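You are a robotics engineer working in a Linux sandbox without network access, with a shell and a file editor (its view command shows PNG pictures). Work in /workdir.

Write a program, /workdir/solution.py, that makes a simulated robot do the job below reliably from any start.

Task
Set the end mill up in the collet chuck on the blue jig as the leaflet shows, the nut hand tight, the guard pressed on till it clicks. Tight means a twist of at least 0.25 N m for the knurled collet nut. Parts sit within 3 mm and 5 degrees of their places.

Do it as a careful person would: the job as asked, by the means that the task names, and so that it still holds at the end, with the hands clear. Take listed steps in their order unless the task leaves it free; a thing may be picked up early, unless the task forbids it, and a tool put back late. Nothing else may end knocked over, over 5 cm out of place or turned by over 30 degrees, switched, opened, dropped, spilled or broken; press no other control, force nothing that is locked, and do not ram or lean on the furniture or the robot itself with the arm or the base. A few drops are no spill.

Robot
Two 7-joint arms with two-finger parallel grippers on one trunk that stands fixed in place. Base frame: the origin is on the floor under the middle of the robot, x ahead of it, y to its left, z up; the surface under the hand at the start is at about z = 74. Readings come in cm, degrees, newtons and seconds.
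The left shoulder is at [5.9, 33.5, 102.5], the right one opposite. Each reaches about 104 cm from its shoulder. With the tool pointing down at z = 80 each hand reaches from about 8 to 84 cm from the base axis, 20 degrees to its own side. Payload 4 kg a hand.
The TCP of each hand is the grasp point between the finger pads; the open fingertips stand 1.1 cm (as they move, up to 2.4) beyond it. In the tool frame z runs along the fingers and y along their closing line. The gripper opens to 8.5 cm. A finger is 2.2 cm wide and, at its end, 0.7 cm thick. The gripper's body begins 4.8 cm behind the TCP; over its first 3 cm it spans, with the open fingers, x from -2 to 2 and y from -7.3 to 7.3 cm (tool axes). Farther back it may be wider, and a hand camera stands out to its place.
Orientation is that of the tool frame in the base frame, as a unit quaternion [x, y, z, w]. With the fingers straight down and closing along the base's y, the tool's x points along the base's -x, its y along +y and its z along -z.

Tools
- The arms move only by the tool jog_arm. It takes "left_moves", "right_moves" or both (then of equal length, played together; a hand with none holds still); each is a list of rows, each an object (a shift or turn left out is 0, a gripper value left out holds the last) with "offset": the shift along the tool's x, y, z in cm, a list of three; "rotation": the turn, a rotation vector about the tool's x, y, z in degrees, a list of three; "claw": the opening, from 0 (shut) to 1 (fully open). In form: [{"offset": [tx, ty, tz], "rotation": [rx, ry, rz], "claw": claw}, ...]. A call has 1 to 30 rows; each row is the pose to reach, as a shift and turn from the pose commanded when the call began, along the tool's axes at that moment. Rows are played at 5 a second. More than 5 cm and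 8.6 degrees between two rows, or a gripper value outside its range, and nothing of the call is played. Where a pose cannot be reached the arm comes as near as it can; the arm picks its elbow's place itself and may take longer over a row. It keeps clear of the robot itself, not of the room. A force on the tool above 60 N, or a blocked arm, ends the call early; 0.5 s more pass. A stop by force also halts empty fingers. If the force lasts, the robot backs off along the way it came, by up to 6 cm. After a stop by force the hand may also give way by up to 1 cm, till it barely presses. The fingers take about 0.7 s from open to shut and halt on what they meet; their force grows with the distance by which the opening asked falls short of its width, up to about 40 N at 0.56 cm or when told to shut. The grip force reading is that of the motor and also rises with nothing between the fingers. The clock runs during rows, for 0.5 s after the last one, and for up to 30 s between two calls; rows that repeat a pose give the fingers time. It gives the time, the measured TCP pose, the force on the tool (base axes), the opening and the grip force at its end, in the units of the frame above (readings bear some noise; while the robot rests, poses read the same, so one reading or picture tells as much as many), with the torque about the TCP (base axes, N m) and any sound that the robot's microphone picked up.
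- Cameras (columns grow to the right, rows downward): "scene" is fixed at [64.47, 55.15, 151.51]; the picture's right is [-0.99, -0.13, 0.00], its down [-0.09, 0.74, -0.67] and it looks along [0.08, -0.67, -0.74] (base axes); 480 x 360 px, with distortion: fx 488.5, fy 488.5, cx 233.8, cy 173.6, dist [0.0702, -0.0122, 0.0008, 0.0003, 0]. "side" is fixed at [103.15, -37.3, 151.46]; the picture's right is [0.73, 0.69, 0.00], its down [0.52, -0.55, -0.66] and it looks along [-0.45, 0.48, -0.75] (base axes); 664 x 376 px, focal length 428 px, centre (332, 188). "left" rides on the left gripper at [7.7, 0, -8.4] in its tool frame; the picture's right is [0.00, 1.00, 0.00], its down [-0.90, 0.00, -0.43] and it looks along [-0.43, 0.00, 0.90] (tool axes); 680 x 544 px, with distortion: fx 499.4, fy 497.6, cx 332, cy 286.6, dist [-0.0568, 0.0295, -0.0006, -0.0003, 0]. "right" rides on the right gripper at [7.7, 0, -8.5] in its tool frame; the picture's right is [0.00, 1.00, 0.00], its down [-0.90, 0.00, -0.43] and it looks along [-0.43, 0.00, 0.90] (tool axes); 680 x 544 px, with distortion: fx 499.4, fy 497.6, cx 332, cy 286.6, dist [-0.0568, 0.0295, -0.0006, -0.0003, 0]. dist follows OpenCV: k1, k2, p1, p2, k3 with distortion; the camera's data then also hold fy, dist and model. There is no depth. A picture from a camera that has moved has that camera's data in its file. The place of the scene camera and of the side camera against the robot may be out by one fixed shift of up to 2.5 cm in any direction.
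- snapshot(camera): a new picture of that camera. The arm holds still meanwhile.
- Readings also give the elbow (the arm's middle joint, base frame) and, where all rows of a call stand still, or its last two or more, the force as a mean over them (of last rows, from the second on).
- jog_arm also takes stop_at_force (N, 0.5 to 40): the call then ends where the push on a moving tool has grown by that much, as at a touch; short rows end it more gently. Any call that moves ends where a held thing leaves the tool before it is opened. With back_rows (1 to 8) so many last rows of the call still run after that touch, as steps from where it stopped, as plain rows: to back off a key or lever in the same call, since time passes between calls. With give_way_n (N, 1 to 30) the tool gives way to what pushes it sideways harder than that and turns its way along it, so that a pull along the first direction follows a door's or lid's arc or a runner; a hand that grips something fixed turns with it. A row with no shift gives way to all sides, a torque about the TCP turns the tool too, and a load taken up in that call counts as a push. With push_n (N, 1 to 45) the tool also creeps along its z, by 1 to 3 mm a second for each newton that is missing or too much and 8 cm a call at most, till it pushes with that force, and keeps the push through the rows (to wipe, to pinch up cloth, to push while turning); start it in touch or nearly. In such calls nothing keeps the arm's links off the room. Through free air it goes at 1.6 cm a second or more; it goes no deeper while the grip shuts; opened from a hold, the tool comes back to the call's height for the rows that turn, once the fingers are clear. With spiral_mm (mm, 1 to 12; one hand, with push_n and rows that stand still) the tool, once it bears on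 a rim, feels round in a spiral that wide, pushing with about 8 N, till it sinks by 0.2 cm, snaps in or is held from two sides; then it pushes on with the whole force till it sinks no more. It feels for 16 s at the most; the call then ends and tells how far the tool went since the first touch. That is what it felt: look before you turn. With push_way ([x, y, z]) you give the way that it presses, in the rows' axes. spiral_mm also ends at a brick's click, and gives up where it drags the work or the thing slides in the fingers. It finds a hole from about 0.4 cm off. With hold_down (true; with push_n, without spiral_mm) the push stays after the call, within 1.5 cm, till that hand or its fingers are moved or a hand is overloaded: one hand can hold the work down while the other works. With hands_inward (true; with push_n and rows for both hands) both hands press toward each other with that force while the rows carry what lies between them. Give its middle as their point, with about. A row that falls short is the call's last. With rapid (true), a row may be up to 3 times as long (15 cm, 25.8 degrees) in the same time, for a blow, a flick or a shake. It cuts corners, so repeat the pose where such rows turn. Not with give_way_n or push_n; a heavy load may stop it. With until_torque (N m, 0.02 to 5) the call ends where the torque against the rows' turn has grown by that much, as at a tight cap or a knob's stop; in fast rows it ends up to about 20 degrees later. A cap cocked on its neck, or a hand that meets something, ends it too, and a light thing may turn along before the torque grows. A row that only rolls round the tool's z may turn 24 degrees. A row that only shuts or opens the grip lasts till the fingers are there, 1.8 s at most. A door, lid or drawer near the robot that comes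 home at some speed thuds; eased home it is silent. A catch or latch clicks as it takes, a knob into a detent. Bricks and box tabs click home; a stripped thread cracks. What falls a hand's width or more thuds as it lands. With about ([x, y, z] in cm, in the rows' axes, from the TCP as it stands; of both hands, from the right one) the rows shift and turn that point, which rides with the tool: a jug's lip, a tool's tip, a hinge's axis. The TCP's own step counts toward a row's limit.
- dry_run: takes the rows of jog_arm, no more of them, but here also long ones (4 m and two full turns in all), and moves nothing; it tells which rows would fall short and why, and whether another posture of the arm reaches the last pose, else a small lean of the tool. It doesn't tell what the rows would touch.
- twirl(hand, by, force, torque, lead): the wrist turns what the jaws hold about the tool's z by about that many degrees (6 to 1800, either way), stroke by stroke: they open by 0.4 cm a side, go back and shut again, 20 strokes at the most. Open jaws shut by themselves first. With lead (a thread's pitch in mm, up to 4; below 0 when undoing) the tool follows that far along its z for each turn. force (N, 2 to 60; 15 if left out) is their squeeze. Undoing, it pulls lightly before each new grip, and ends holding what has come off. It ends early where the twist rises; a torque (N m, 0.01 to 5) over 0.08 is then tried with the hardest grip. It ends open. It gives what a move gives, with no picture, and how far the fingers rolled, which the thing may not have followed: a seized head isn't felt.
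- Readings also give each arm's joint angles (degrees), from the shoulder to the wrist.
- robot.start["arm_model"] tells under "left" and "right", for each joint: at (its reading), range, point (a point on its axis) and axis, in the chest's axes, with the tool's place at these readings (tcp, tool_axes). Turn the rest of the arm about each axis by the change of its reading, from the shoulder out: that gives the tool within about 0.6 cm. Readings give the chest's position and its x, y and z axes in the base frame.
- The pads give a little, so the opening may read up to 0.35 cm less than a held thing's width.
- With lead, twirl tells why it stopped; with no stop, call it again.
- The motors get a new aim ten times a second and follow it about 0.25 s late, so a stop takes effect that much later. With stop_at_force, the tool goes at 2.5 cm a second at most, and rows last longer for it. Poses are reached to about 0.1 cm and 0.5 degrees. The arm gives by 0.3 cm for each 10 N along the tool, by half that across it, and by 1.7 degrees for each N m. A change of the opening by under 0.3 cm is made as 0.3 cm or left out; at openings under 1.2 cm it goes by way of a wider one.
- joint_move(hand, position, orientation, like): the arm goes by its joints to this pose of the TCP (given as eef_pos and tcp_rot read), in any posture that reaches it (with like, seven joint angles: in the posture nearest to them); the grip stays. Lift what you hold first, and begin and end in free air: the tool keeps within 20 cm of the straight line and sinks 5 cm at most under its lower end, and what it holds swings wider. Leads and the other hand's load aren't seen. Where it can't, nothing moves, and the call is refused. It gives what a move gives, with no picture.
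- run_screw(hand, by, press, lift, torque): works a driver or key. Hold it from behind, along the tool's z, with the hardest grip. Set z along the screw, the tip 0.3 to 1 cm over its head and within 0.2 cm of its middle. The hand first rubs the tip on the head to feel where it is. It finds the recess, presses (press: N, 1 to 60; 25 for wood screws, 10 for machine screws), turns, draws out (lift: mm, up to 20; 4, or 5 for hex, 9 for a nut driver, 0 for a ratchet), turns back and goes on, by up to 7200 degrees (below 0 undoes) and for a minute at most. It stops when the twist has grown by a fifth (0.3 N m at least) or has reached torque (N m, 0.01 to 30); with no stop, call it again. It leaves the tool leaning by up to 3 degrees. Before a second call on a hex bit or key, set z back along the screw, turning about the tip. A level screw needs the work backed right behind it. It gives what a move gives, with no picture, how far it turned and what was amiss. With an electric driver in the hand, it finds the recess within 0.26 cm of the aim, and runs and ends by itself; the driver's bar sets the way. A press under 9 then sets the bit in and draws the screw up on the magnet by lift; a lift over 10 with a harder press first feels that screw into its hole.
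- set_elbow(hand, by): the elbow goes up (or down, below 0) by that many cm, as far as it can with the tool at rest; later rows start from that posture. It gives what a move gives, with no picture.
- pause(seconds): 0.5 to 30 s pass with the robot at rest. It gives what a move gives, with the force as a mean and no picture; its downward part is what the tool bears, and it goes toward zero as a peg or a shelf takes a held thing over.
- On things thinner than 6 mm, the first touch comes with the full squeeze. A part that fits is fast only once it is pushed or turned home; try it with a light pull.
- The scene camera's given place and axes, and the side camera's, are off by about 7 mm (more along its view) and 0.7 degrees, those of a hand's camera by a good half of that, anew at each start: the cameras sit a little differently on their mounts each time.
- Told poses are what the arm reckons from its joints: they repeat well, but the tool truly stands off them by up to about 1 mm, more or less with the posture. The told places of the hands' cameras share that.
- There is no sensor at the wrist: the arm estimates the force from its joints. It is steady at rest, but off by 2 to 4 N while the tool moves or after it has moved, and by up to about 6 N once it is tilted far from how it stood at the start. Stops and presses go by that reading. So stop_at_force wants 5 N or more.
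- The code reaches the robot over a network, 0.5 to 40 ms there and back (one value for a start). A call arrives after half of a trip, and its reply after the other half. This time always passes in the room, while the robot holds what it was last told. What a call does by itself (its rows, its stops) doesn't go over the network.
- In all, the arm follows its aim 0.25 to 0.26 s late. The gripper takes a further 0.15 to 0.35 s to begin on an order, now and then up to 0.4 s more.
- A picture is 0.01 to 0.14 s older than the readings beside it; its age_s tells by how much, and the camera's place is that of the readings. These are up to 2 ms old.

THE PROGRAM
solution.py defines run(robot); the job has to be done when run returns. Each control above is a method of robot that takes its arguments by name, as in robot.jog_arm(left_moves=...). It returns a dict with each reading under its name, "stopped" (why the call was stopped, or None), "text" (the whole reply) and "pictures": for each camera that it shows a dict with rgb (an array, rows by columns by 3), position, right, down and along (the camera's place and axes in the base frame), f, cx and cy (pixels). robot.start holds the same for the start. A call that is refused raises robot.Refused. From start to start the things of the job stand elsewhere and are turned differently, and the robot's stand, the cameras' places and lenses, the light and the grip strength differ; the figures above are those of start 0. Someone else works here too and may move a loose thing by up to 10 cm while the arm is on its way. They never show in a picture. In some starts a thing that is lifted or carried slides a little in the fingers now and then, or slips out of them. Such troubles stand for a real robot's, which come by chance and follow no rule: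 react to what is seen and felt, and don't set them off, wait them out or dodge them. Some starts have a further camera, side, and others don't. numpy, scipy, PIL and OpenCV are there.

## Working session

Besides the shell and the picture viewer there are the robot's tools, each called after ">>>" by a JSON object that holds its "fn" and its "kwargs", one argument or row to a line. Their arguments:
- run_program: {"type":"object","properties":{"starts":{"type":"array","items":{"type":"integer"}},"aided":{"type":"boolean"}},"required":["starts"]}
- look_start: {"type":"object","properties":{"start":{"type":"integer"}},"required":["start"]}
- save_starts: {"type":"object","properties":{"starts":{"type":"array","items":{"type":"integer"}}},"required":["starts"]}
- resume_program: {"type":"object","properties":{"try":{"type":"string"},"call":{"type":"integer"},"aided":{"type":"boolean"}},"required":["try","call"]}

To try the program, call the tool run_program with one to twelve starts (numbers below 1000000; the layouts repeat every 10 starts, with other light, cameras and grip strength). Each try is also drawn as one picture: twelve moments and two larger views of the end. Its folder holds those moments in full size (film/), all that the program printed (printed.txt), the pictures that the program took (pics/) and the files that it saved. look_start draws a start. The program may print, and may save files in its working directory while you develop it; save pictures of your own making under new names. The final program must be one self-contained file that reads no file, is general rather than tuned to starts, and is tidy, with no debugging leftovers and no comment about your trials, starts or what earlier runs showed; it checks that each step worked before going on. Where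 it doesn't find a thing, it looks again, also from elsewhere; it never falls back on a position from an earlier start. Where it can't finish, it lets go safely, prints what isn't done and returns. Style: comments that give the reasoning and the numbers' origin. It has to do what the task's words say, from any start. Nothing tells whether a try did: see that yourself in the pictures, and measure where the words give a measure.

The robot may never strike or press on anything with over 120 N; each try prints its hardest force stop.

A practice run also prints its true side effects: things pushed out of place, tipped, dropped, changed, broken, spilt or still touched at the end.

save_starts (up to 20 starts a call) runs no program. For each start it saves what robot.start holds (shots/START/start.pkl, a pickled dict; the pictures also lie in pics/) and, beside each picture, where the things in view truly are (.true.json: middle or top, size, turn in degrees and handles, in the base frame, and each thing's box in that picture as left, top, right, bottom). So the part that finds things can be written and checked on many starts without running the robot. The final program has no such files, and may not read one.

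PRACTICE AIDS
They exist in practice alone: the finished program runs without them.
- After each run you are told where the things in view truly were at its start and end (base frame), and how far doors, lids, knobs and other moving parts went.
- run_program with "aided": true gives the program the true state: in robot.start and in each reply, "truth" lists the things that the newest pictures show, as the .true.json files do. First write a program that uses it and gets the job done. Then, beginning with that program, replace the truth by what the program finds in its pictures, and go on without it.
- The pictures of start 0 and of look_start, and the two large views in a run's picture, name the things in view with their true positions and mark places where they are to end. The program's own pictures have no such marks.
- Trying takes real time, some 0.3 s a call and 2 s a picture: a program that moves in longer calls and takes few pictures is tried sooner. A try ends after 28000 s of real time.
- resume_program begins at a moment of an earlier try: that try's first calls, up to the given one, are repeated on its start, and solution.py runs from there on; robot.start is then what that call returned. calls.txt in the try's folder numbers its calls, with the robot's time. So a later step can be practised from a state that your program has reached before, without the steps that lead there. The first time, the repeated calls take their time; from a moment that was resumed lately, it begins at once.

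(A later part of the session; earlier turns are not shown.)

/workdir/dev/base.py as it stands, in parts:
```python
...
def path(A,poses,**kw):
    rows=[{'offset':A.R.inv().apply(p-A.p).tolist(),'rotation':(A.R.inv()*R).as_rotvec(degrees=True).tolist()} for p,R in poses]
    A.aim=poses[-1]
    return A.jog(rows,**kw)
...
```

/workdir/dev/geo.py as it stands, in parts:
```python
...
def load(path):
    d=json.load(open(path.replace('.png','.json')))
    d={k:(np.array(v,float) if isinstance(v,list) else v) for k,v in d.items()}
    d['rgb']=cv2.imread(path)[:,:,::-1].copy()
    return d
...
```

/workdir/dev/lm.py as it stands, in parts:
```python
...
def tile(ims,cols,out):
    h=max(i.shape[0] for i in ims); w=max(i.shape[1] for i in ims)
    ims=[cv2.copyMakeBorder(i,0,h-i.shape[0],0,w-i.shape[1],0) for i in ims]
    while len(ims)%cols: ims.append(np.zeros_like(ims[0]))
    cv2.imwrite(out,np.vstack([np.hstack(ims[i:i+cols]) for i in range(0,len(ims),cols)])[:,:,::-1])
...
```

```bash
cd /workdir; cat dev/geo.py dev/kin.py dev/ba.py dev/ba1.py dev/lm.py
```

```text
import numpy as np, cv2, json, pickle
def load(path):
    d=json.load(open(path.replace('.png','.json')))
    d={k:(np.array(v,float) if isinstance(v,list) else v) for k,v in d.items()}
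    d['rgb']=cv2.imread(path)[:,:,::-1].copy()
    return d
def KD(c):
    return np.array([[c['f'],0,c['cx']],[0,c.get('fy',c['f']),c['cy']],[0,0,1.]]), np.array(c.get('dist',np.zeros(5)),float)
def proj(c,P):
    P=np.asarray(P,float); sh=P.shape[:-1]
    Q=(P.reshape(-1,3)-c['position'])@np.array([c['right'],c['down'],c['along']]).T
    K,D=KD(c); x=Q[:,0]/Q[:,2]; y=Q[:,1]/Q[:,2]; r2=x*x+y*y
    k=1+D[0]*r2+D[1]*r2*r2+D[4]*r2**3
    xd=x*k+2*D[2]*x*y+D[3]*(r2+2*x*x); yd=y*k+D[2]*(r2+2*y*y)+2*D[3]*x*y
    return np.stack([K[0,0]*xd+K[0,2],K[1,1]*yd+K[1,2]],-1).reshape(sh+(2,))
def ray(c,uv):
    K,D=KD(c); uv=np.asarray(uv,float); sh=uv.shape[:-1]
    n=cv2.undistortPoints(uv.reshape(-1,1,2),K,D).reshape(-1,2)
    d=n[:,:1]*c['right']+n[:,1:]*c['down']+c['along']
    return d.reshape(sh+(3,))
def onz(c,uv,z):
    d=ray(c,uv); t=(z-c['position'][2])/d[...,2]
    return c['position']+d*t[...,None]
def tri(obs):
    A=np.zeros((3,3)); b=np.zeros(3)
    for c,uv in obs:
        d=ray(c,uv); d=d/np.linalg.norm(d); M=np.eye(3)-np.outer(d,d); A+=M; b+=M@c['position']
    return np.linalg.solve(A,b)
import numpy as np, pickle
from scipy.spatial.transform import Rotation as Rot
from scipy.optimize import least_squares
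from base import ori
S=pickle.load(open('/workdir/shots/0/start.pkl','rb')); CH=np.array(S['chest position'])
def fk(side,q):
    m=S['arm_model'][side]; P=np.array(m['point']); A=np.array(m['axis']); A=A/np.linalg.norm(A,axis=1)[:,None]
    R=np.eye(3); t=np.zeros(3); pts=[]; ax=[]
    for i in range(7):
        pts.append(R@P[i]+t+CH); ax.append(R@A[i])
        Ri=Rot.from_rotvec(A[i]*np.radians(q[i]-m['at'][i])).as_matrix()
        t=R@(P[i]-Ri@P[i])+t; R=R@Ri
    return R@np.array(m['tcp'])+t+CH, Rot.from_matrix(R@np.array(m['tool_axes']).T), np.array(pts), np.array(ax)
def jac(side,q):
    p,R,P,A=fk(side,q); return np.vstack([np.cross(A,p-P).T/100,A.T]),p,R,P
def track(side,q,p1,R1,n=40):
    q=np.array(q,float); p0,R0,_,_=fk(side,q); rv=(R1*R0.inv()).as_rotvec(); Q=[]
    for k in range(1,n+1):
        pt=p0+(np.array(p1)-p0)*k/n; Rt=Rot.from_rotvec(rv*k/n)*R0
        for it in range(4):
            J,p,R,_=jac(side,q); e=np.r_[(pt-p)/100,(Rt*R.inv()).as_rotvec()]
            q=q+np.degrees(J.T@np.linalg.solve(J@J.T+1e-5*np.eye(6),e))
        Q.append(q)
    return np.array(Q)
def ik(side,p,R,like,w=0.003):
    def f(q):
        pp,RR,_,_=fk(side,q); return np.r_[pp-p,(RR*R.inv()).as_rotvec(degrees=True),w*(q-like)]
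    return least_squares(f,np.array(like,float)).x
import sys; sys.path.insert(0,'/workdir/dev')
from geo import *
from lm import tile
from scipy.optimize import least_squares
from scipy.spatial.transform import Rotation as Rot
from scipy.ndimage import map_coordinates
np.set_printoptions(suppress=True,precision=3,linewidth=200)
def cor(c,m,d=np.zeros(3)):
    A=np.array([c['right'],c['down'],c['along']]).T; u,_,vt=np.linalg.svd(A); A=u@vt
    B=A@Rot.from_rotvec(m[3:6],degrees=True).as_matrix()
    o=dict(c); o.update(position=c['position']+A@m[:3]+d,right=B[:,0],down=B[:,1],along=B[:,2]); return o
def dot(c,uv,R=9):
    g=cv2.cvtColor(np.array(c['rgb']),cv2.COLOR_RGB2GRAY).astype(np.float32)
    d=cv2.GaussianBlur(g,(0,0),4.5)-cv2.GaussianBlur(g,(0,0),1.8)
    u,v=np.round(uv).astype(int); w=d[v-R:v+R+1,u-R:u+R+1]
    if w.shape!=(2*R+1,2*R+1): return None
    j,i=np.unravel_index(w.argmax(),w.shape); v+=j-R; u+=i-R
    f=lambda a,b,c:0.5*(a-c)/(a-2*b+c)
    return np.array([u+f(*d[v,u-1:u+2]),v+f(*d[v-1:v+2,u])]),d[v,u]
from ba import *
L=pickle.load(open('../runs/004_start0/log.pkl','rb')); M=pickle.load(open('../runs/003_start0/log.pkl','rb'))
V=[(c,0) for c in L[2:10]]+[(c,1) for c in M[25:33]]
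# x,y,yaw, sx,sy,sz, bx,by,bz, R,zt, bias, mounts(12), per-view shift
x0=np.r_[72.85,1.9,0, 3.3,4.9,75.6, 4.5,6.0,75.2, 3.2,82.8, 0, np.zeros(12), np.zeros(3*len(V))]
ang=np.radians(np.arange(0,360,4)); s=np.linspace(-.85,.85,24)
def model(x):
    Rz=Rot.from_euler('z',x[2],degrees=True).as_matrix(); o=np.array([x[0],x[1],0])
    scr=np.array([[a*x[3],b*x[4],x[5]] for a in(-1,1) for b in(-1,1)])@Rz.T+o
    P=[np.c_[x[9]*np.cos(ang),x[9]*np.sin(ang),0*ang+x[10]]]; N=[np.c_[np.cos(ang),np.sin(ang),0*ang]]
    for a in(-1,1):
        P.append(np.c_[0*s+a*x[6],s*x[7],0*s+x[8]]); N.append(np.tile([a,0,0],(len(s),1)))
        P.append(np.c_[s*x[6],0*s+a*x[7],0*s+x[8]]); N.append(np.tile([0,a,0],(len(s),1)))
    return scr,np.vstack(P)@Rz.T+o,np.vstack(N)@Rz.T
def cam(x,i): return cor(V[i][0],x[12+6*V[i][1]:18+6*V[i][1]],x[24+3*i:27+3*i])
x=x0
for rng in (10,5,3,2):
    obs=[]; scr,P,N=model(x)
    for i,(c0,k) in enumerate(V):
        c=cam(x,i); rgb=cv2.GaussianBlur(np.array(c['rgb']).astype(np.float32),(0,0),0.8); B=rgb[...,2]-rgb[...,0]
        uv=proj(c,P); T=np.cross([0,0,1],N); t=proj(c,P+.01*T)-uv; n=np.c_[t[:,1],-t[:,0]]; n/=np.linalg.norm(n,axis=1)[:,None]
        n*=np.sign(((proj(c,P+.01*N)-uv)*n).sum(1))[:,None]
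        d=np.arange(-rng-3,rng+3.01,.25); q=uv[:,None]+n[:,None]*d[None,:,None]
        pr=map_coordinates(B,[q[...,1],q[...,0]],order=1); g=pr[:,:-8]-pr[:,8:]; j=g[:,8:-8].argmax(1)+8; I=np.arange(len(j))
        face=((c['position']-P)*N).sum(1)<0.3
        ok=face&(pr[I,j-4]>15)&(pr[I,j+12]<-35)
        a,b,cc=g[I,j-2],g[I,j],g[I,j+2]; off=d[j+4]+0.5*0.5*(a-cc)/np.minimum(a-2*b+cc,-1e-6)
        ds=[]
        for k2,p in enumerate(scr):
            r=dot(c,proj(c,p),max(rng,3))
            if r is not None and r[1]>25: ds.append((k2,r[0]))
        obs.append((ok,uv+n*off[:,None],n,ds))
    def f(x,parts=False):
        scr,P,N=model(x); r=[]; st=[]
        for i,(ok,e,n,ds) in enumerate(obs):
            c=cam(x,i); a=((proj(c,P[ok])-e[ok])*n[ok]).sum(1)+x[11]; b=np.array([proj(c,scr[k])-u for k,u in ds]).ravel()
            r+= [a*0.5,b*2]; st.append((len(a),np.median(abs(a)).round(2),len(b)//2,np.median(abs(b)).round(2)))
        if parts: return st
        return np.concatenate(r+[x[24:]/0.15,x[12:24]/1])
    x=least_squares(f,x,loss='soft_l1',f_scale=0.4,max_nfev=15).x
    print(x[:12],x[12:18],x[18:24])
for i,s_ in enumerate(f(x,True)): print(i,[float(a) for a in s_],x[24+3*i:27+3*i])
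np.save('/tmp/ba0.npy',x)
import sys,pickle,cv2,numpy as np
def tile(ims,cols,out):
    h=max(i.shape[0] for i in ims); w=max(i.shape[1] for i in ims)
    ims=[cv2.copyMakeBorder(i,0,h-i.shape[0],0,w-i.shape[1],0) for i in ims]
    while len(ims)%cols: ims.append(np.zeros_like(ims[0]))
    cv2.imwrite(out,np.vstack([np.hstack(ims[i:i+cols]) for i in range(0,len(ims),cols)])[:,:,::-1])
if __name__=='__main__':
    L=pickle.load(open(sys.argv[1],'rb')); out=sys.argv[2]; cols=int(sys.argv[3]); sc=float(sys.argv[4])
    idx=eval(sys.argv[5]) if len(sys.argv)>5 else range(len(L))
    ims=[]
    for i in idx:
        im=cv2.resize(np.array(L[i]['rgb']),None,fx=sc,fy=sc,interpolation=cv2.INTER_CUBIC if sc>1 else cv2.INTER_AREA)
        cv2.putText(im,f"{i} {L[i]['side']} {L[i]['tag']}",(3,14),0,0.5,(255,0,0),1); ims.append(im)
    tile(ims,cols,out)
```

View /workdir/start0/pics/000_scene.png

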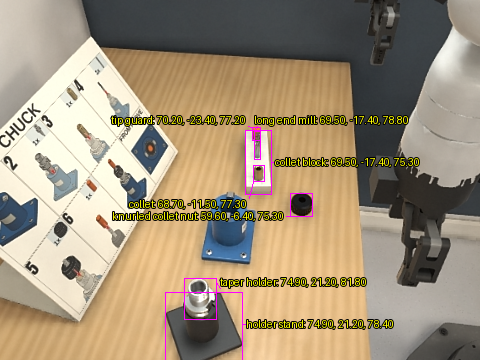

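```bash
cd /workdir; python3 dev/lm.py runs/004_start0/log.pkl /tmp/a.png 3 0.8 '[2,3,4,10,11,12,13,15,17]'; cat dev/e3.py; cat shots/0/pics/*scene*.true.json | head -c 3000; ls shots/0 shots/0/pics
```

```text
    pick(R,'nut','knurled collet nut',76.6,2.0,4.2,20,20)
    p,o=grip(J+[0,0,89.5],2.0,4.2,30)
    R.go(p+9*UP,o,step=3); R.go(p+8*UP,o,step=3);R.show('over'); tr(R.snap(tag='over'),'nut'); L.snap(tag='over')
    R.go(p-1*UP,step=.3,stop_at_force=7); R.show('seat'); tr(R.snap(tag='seat'),'nut','mill','collet'); L.snap(tag='seat')
    pickle.dump(LOG,open('log.pkl','wb'))
{"time_s": 0.0, "things": [{"name": "taper holder", "centre": [74.9, 21.2, 81.8], "size": [4.3, 4.6, 12.3], "yaw": -26.0, "tilt": 0, "foot_top_z": [75.7, 88.0], "box": [184, 278, 216, 319]}, {"name": "collet", "centre": [68.7, -11.5, 77.3], "size": [2.0, 2.0, 3.8], "yaw": -83.0, "tilt": 0, "foot_top_z": [75.4, 79.2], "box": [253, 165, 264, 181]}, {"name": "long end mill", "centre": [69.5, -17.4, 78.8], "size": [1.0, 1.0, 8.9], "yaw": -83.0, "tilt": 0, "foot_top_z": [74.4, 83.3], "box": [254, 131, 260, 159]}, {"name": "knurled collet nut", "centre": [59.6, -6.4, 75.3], "size": [4.2, 4.2, 2.6], "yaw": -118.0, "tilt": 0, "foot_top_z": [74.0, 76.6], "box": [290, 193, 312, 216]}, {"name": "tip guard", "centre": [70.2, -23.4, 77.2], "size": [1.8, 1.8, 3.6], "yaw": -83.0, "tilt": 0, "foot_top_z": [75.4, 79.0], "box": [252, 127, 260, 140]}, {"name": "collet block", "centre": [69.5, -17.4, 75.3], "size": [17.0, 5.0, 2.6], "yaw": -83.0, "tilt": 0, "foot_top_z": [74.0, 76.6], "box": [245, 130, 271, 194]}, {"name": "holder stand", "centre": [74.9, 21.2, 78.4], "size": [10.0, 10.0, 8.8], "yaw": -61.0, "tilt": 0, "foot_top_z": [74.0, 82.8], "box": [165, 292, 242, 361]}]}shots/0:
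pics
start.pkl

shots/0/pics:
000_left.json
000_left.png
000_left.true.json
000_right.json
000_right.png
000_right.true.json
000_scene.json
000_scene.png
000_scene.true.json
000_side.json
000_side.png
000_side.true.json
```

View /tmp/a.png

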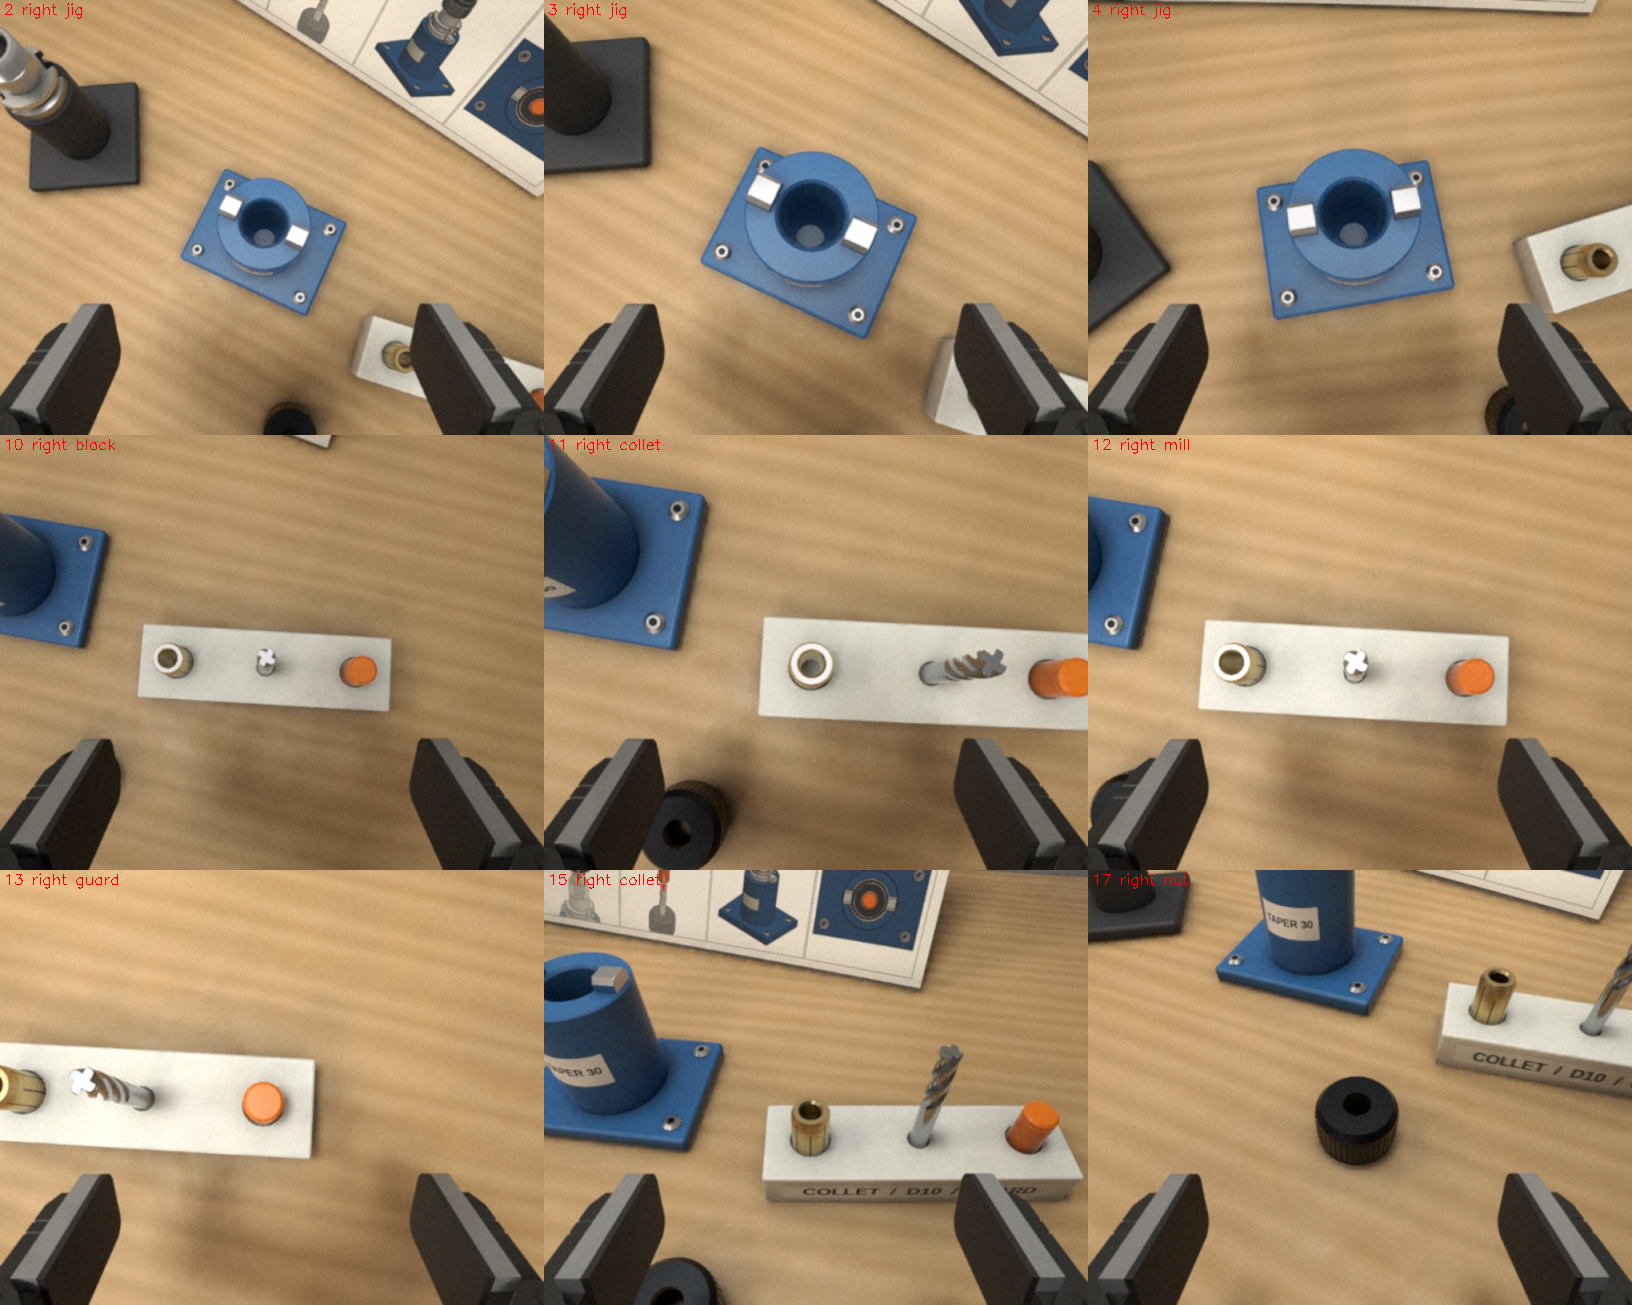

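```bash
cd /workdir; python3 - <<'E'
import pickle
for r in ['008_start10','009_start10','012_start10','007_start0','005_start0']:
    L=pickle.load(open(f'runs/{r}/log.pkl','rb'))
    print(r,[(i,c['side'][0],c['tag']) for i,c in enumerate(L)])
E
python3 dev/lm.py runs/008_start10/log.pkl /tmp/a.png 4 0.7 'range(0,20)'; cat dev/e2.py | head -60
```

```text
008_start10 [(0, 'l', 'find'), (1, 'l', 'lift'), (2, 'l', 'over'), (3, 'l', 'in'), (4, 'l', 'seat'), (5, 'l', 'done'), (6, 'l', 'obs'), (7, 'r', 'find'), (8, 'r', 'lift'), (9, 'r', 'over'), (10, 'l', 'over'), (11, 'r', 'seat'), (12, 'l', 'seat'), (13, 'r', 'done'), (14, 'l', 'done'), (15, 'r', 'find'), (16, 'r', 'lift'), (17, 'r', 'over'), (18, 'l', 'over'), (19, 'r', 'seat'), (20, 'l', 'seat'), (21, 'r', 'done'), (22, 'l', 'done'), (23, 'r', 'find'), (24, 'r', 'lift'), (25, 'r', 'over'), (26, 'l', 'over'), (27, 'r', 'seat'), (28, 'l', 'seat')]
009_start10 [(0, 'r', ''), (1, 'r', 'seat'), (2, 'l', 'seat'), (3, 'r', ''), (4, 'r', ''), (5, 'r', ''), (6, 'r', ''), (7, 'r', ''), (8, 'l', 'turn'), (9, 'r', ''), (10, 'r', ''), (11, 'l', 'turn'), (12, 'r', ''), (13, 'r', ''), (14, 'l', 'turn'), (15, 'r', ''), (16, 'r', ''), (17, 'l', 'turn'), (18, 'r', ''), (19, 'r', ''), (20, 'l', 'turn'), (21, 'r', ''), (22, 'r', ''), (23, 'l', 'turn')]
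012_start10 [(0, 'l', 'tight'), (1, 'r', 'find'), (2, 'r', 'lift'), (3, 'r', 'over'), (4, 'l', 'over'), (5, 'r', ''), (6, 'r', ''), (7, 'r', ''), (8, 'r', ''), (9, 'r', ''), (10, 'r', ''), (11, 'r', ''), (12, 'r', ''), (13, 'r', ''), (14, 'r', ''), (15, 'r', ''), (16, 'r', ''), (17, 'r', ''), (18, 'r', ''), (19, 'r', ''), (20, 'l', 'on'), (21, 'r', 'done'), (22, 'l', 'done')]
007_start0 [(0, 'l', 'find'), (1, 'l', 'lift'), (2, 'l', 'over'), (3, 'l', 'in'), (4, 'l', 'seat'), (5, 'l', 'done'), (6, 'l', 'obs'), (7, 'r', 'find'), (8, 'r', 'lift'), (9, 'r', 'over'), (10, 'l', 'over'), (11, 'r', 'seat'), (12, 'l', 'seat'), (13, 'r', 'done'), (14, 'l', 'done'), (15, 'r', 'find'), (16, 'r', 'lift'), (17, 'r', 'over'), (18, 'l', 'over'), (19, 'r', 'seat'), (20, 'l', 'seat'), (21, 'r', 'done'), (22, 'l', 'done')]
005_start0 [(0, 'l', 'pre'), (1, 'l', 'grip'), (2, 'l', 'lift'), (3, 'l', 'over'), (4, 'l', 'in'), (5, 'l', 'seat'), (6, 'l', 'done'), (7, 'l', 'obs'), (8, 'r', 'pre'), (9, 'r', 'grip'), (10, 'r', 'lift'), (11, 'r', 'over'), (12, 'l', 'over'), (13, 'r', 'seat'), (14, 'l', 'seat'), (15, 'r', 'done'), (16, 'l', 'done'), (17, 'r', 'pre'), (18, 'r', 'grip'), (19, 'r', 'lift'), (20, 'r', 'over'), (21, 'l', 'over'), (22, 'r', 'seat'), (23, 'l', 'seat'), (24, 'r', 'done'), (25, 'l', 'done')]
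def pick(A,name,full,ztop,depth,dia,h,lift):
    for k in range(4):
        T=things(A.snap(tag='find'))[full]; top=np.r_[T['centre'][:2],ztop]
        p,o=grip(top,depth,dia,h)
        A.go(np.r_[p[:2],A.p[2]],o,claw=(dia+2)/8.5); A.go(p+5*UP); A.go(p,step=2,stop_at_force=8); A.claw(0,4); A.show('grip')
        A.go(p+lift*UP,step=2); A.show('lift'); c=A.snap(tag='lift'); tr(c,name)
        if A.gap>dia-.3: return things(c)[full]
def run(robot):
    L=Arm(robot,'left'); R=Arm(robot,'right')
    PL=([65,22,100],ori(-10,30)); PR=([60,-20,100],ori(10,30))
    L.jm(*PL); R.jm(*PR)
    J=np.array([73,2,0.])
    T=pick(L,'holder','taper holder',88,2.4,3.0,15,10)
    p,o=grip(J+[0,0,88],2.4,3.0,15+(-90-T['yaw']))
    L.go(p+10*UP,o,step=3); L.show('over'); tr(L.snap(tag='over'),'holder')
    L.go(p+2*UP,step=1,stop_at_force=8); L.show('in'); tr(L.snap(tag='in'),'holder')
    L.go(p-1*UP,step=.2,stop_at_force=12); L.show('seat'); tr(L.snap(tag='seat'),'holder')
    L.claw(5.5); L.go(L.p+6*UP); tr(L.snap(tag='done'),'holder')
    L.go(*view(J+[0,0,90],24,-60,75),claw=1); L.show('obs'); L.snap(tag='obs')
    for name,full,top,depth,dia,ztop in [('collet','collet',79.2,1.3,2.0,88.8),('mill','long end mill',83.3,3.5,1.0,93.9)]:
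        R.go([65,-16,96],ori(10,30))
        pick(R,name,full,top,depth,dia,10,15)
        p,o=grip(J+[0,0,ztop],depth,dia,30)
        R.go(p+8*UP,o,step=3); R.go(p+4.5*UP,o,step=3);R.show('over'); tr(R.snap(tag='over'),name); L.snap(tag='over')
        R.go(p-1*UP,step=.2,stop_at_force=7); R.show('seat'); tr(R.snap(tag='seat'),name); L.snap(tag='seat')
        R.claw(dia+1.6); R.go(R.p+8*UP); tr(R.snap(tag='done'),name);  L.snap(tag='done')
    pickle.dump(LOG,open('log.pkl','wb'))
```

View /tmp/a.png

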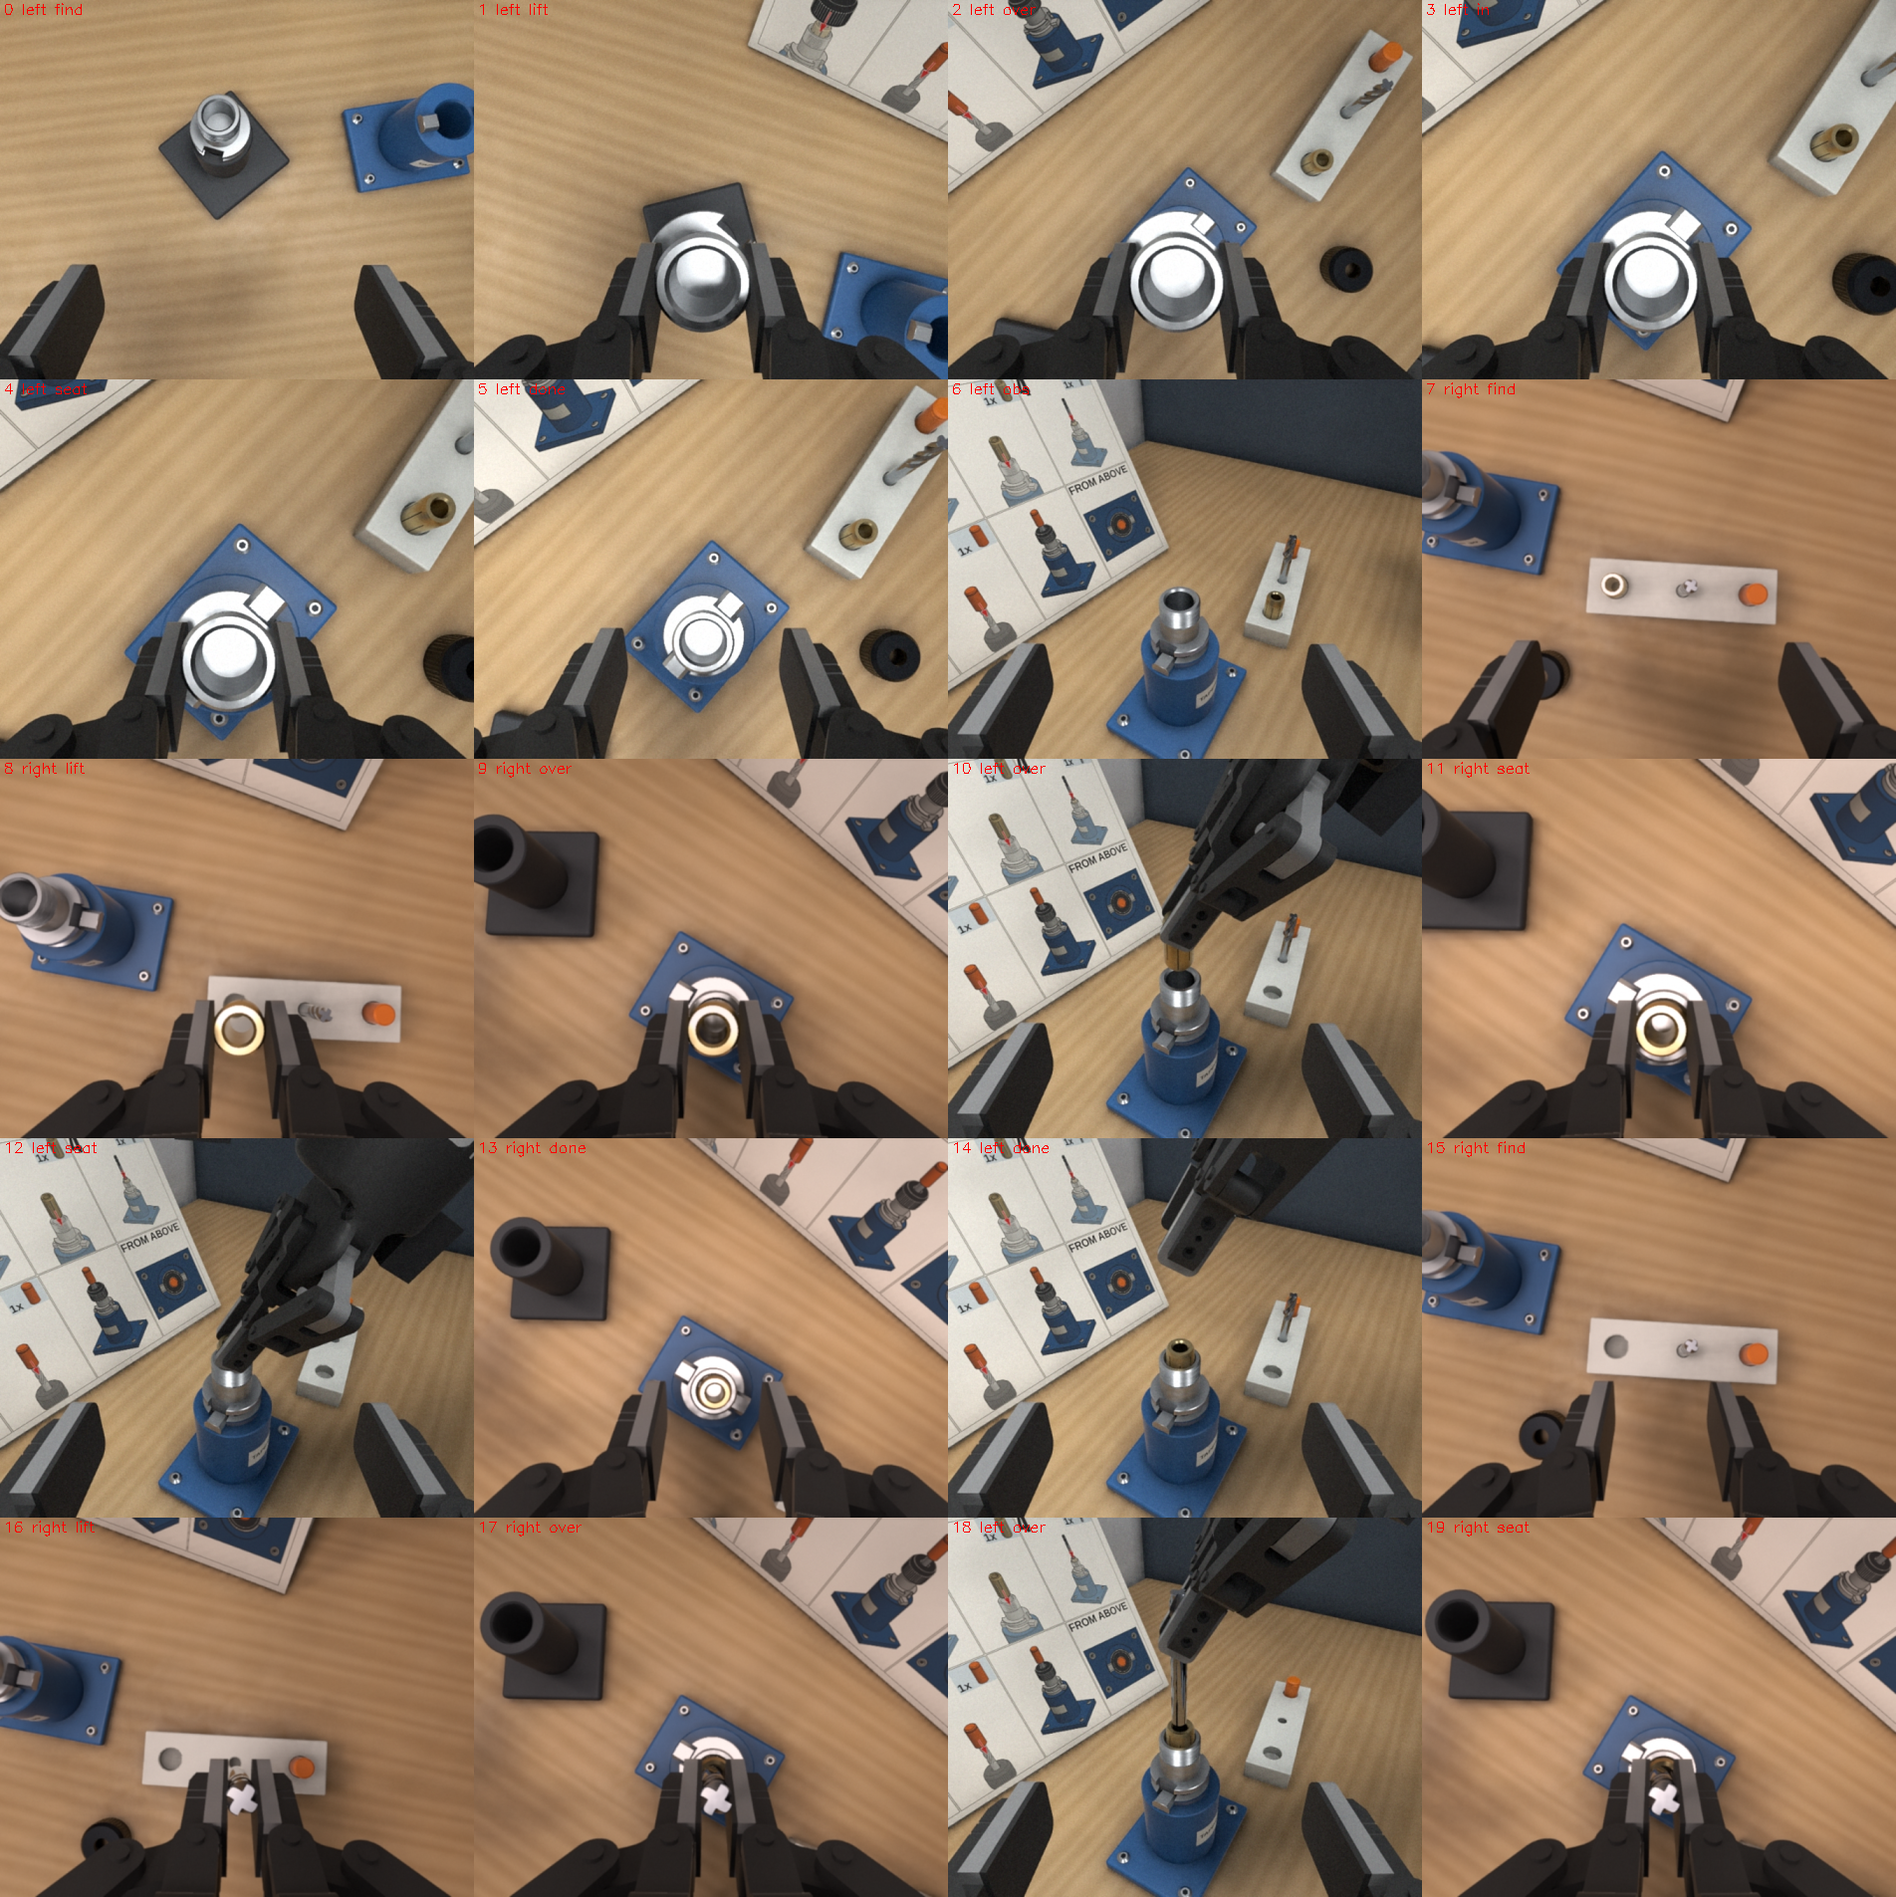

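```bash
cd /workdir; python3 - <<'E'
import pickle,cv2,numpy as np,sys
sys.path.insert(0,'dev')
from lm import tile
L=pickle.load(open('runs/008_start10/log.pkl','rb')); M=pickle.load(open('runs/012_start10/log.pkl','rb'))
ims=[]
for c in [L[6],L[10],L[14],L[18],L[22],L[26],M[0],M[4],M[22]]:
    ims.append(cv2.resize(np.array(c['rgb'])[130:480,250:420],None,fx=2.5,fy=2.5,interpolation=cv2.INTER_CUBIC))
tile(ims,5,'/tmp/a.png')
E
python3 dev/lm.py runs/003_start0/log.pkl /tmp/b.png 3 0.9 'range(33,39)'
```

```text
(no output)
```

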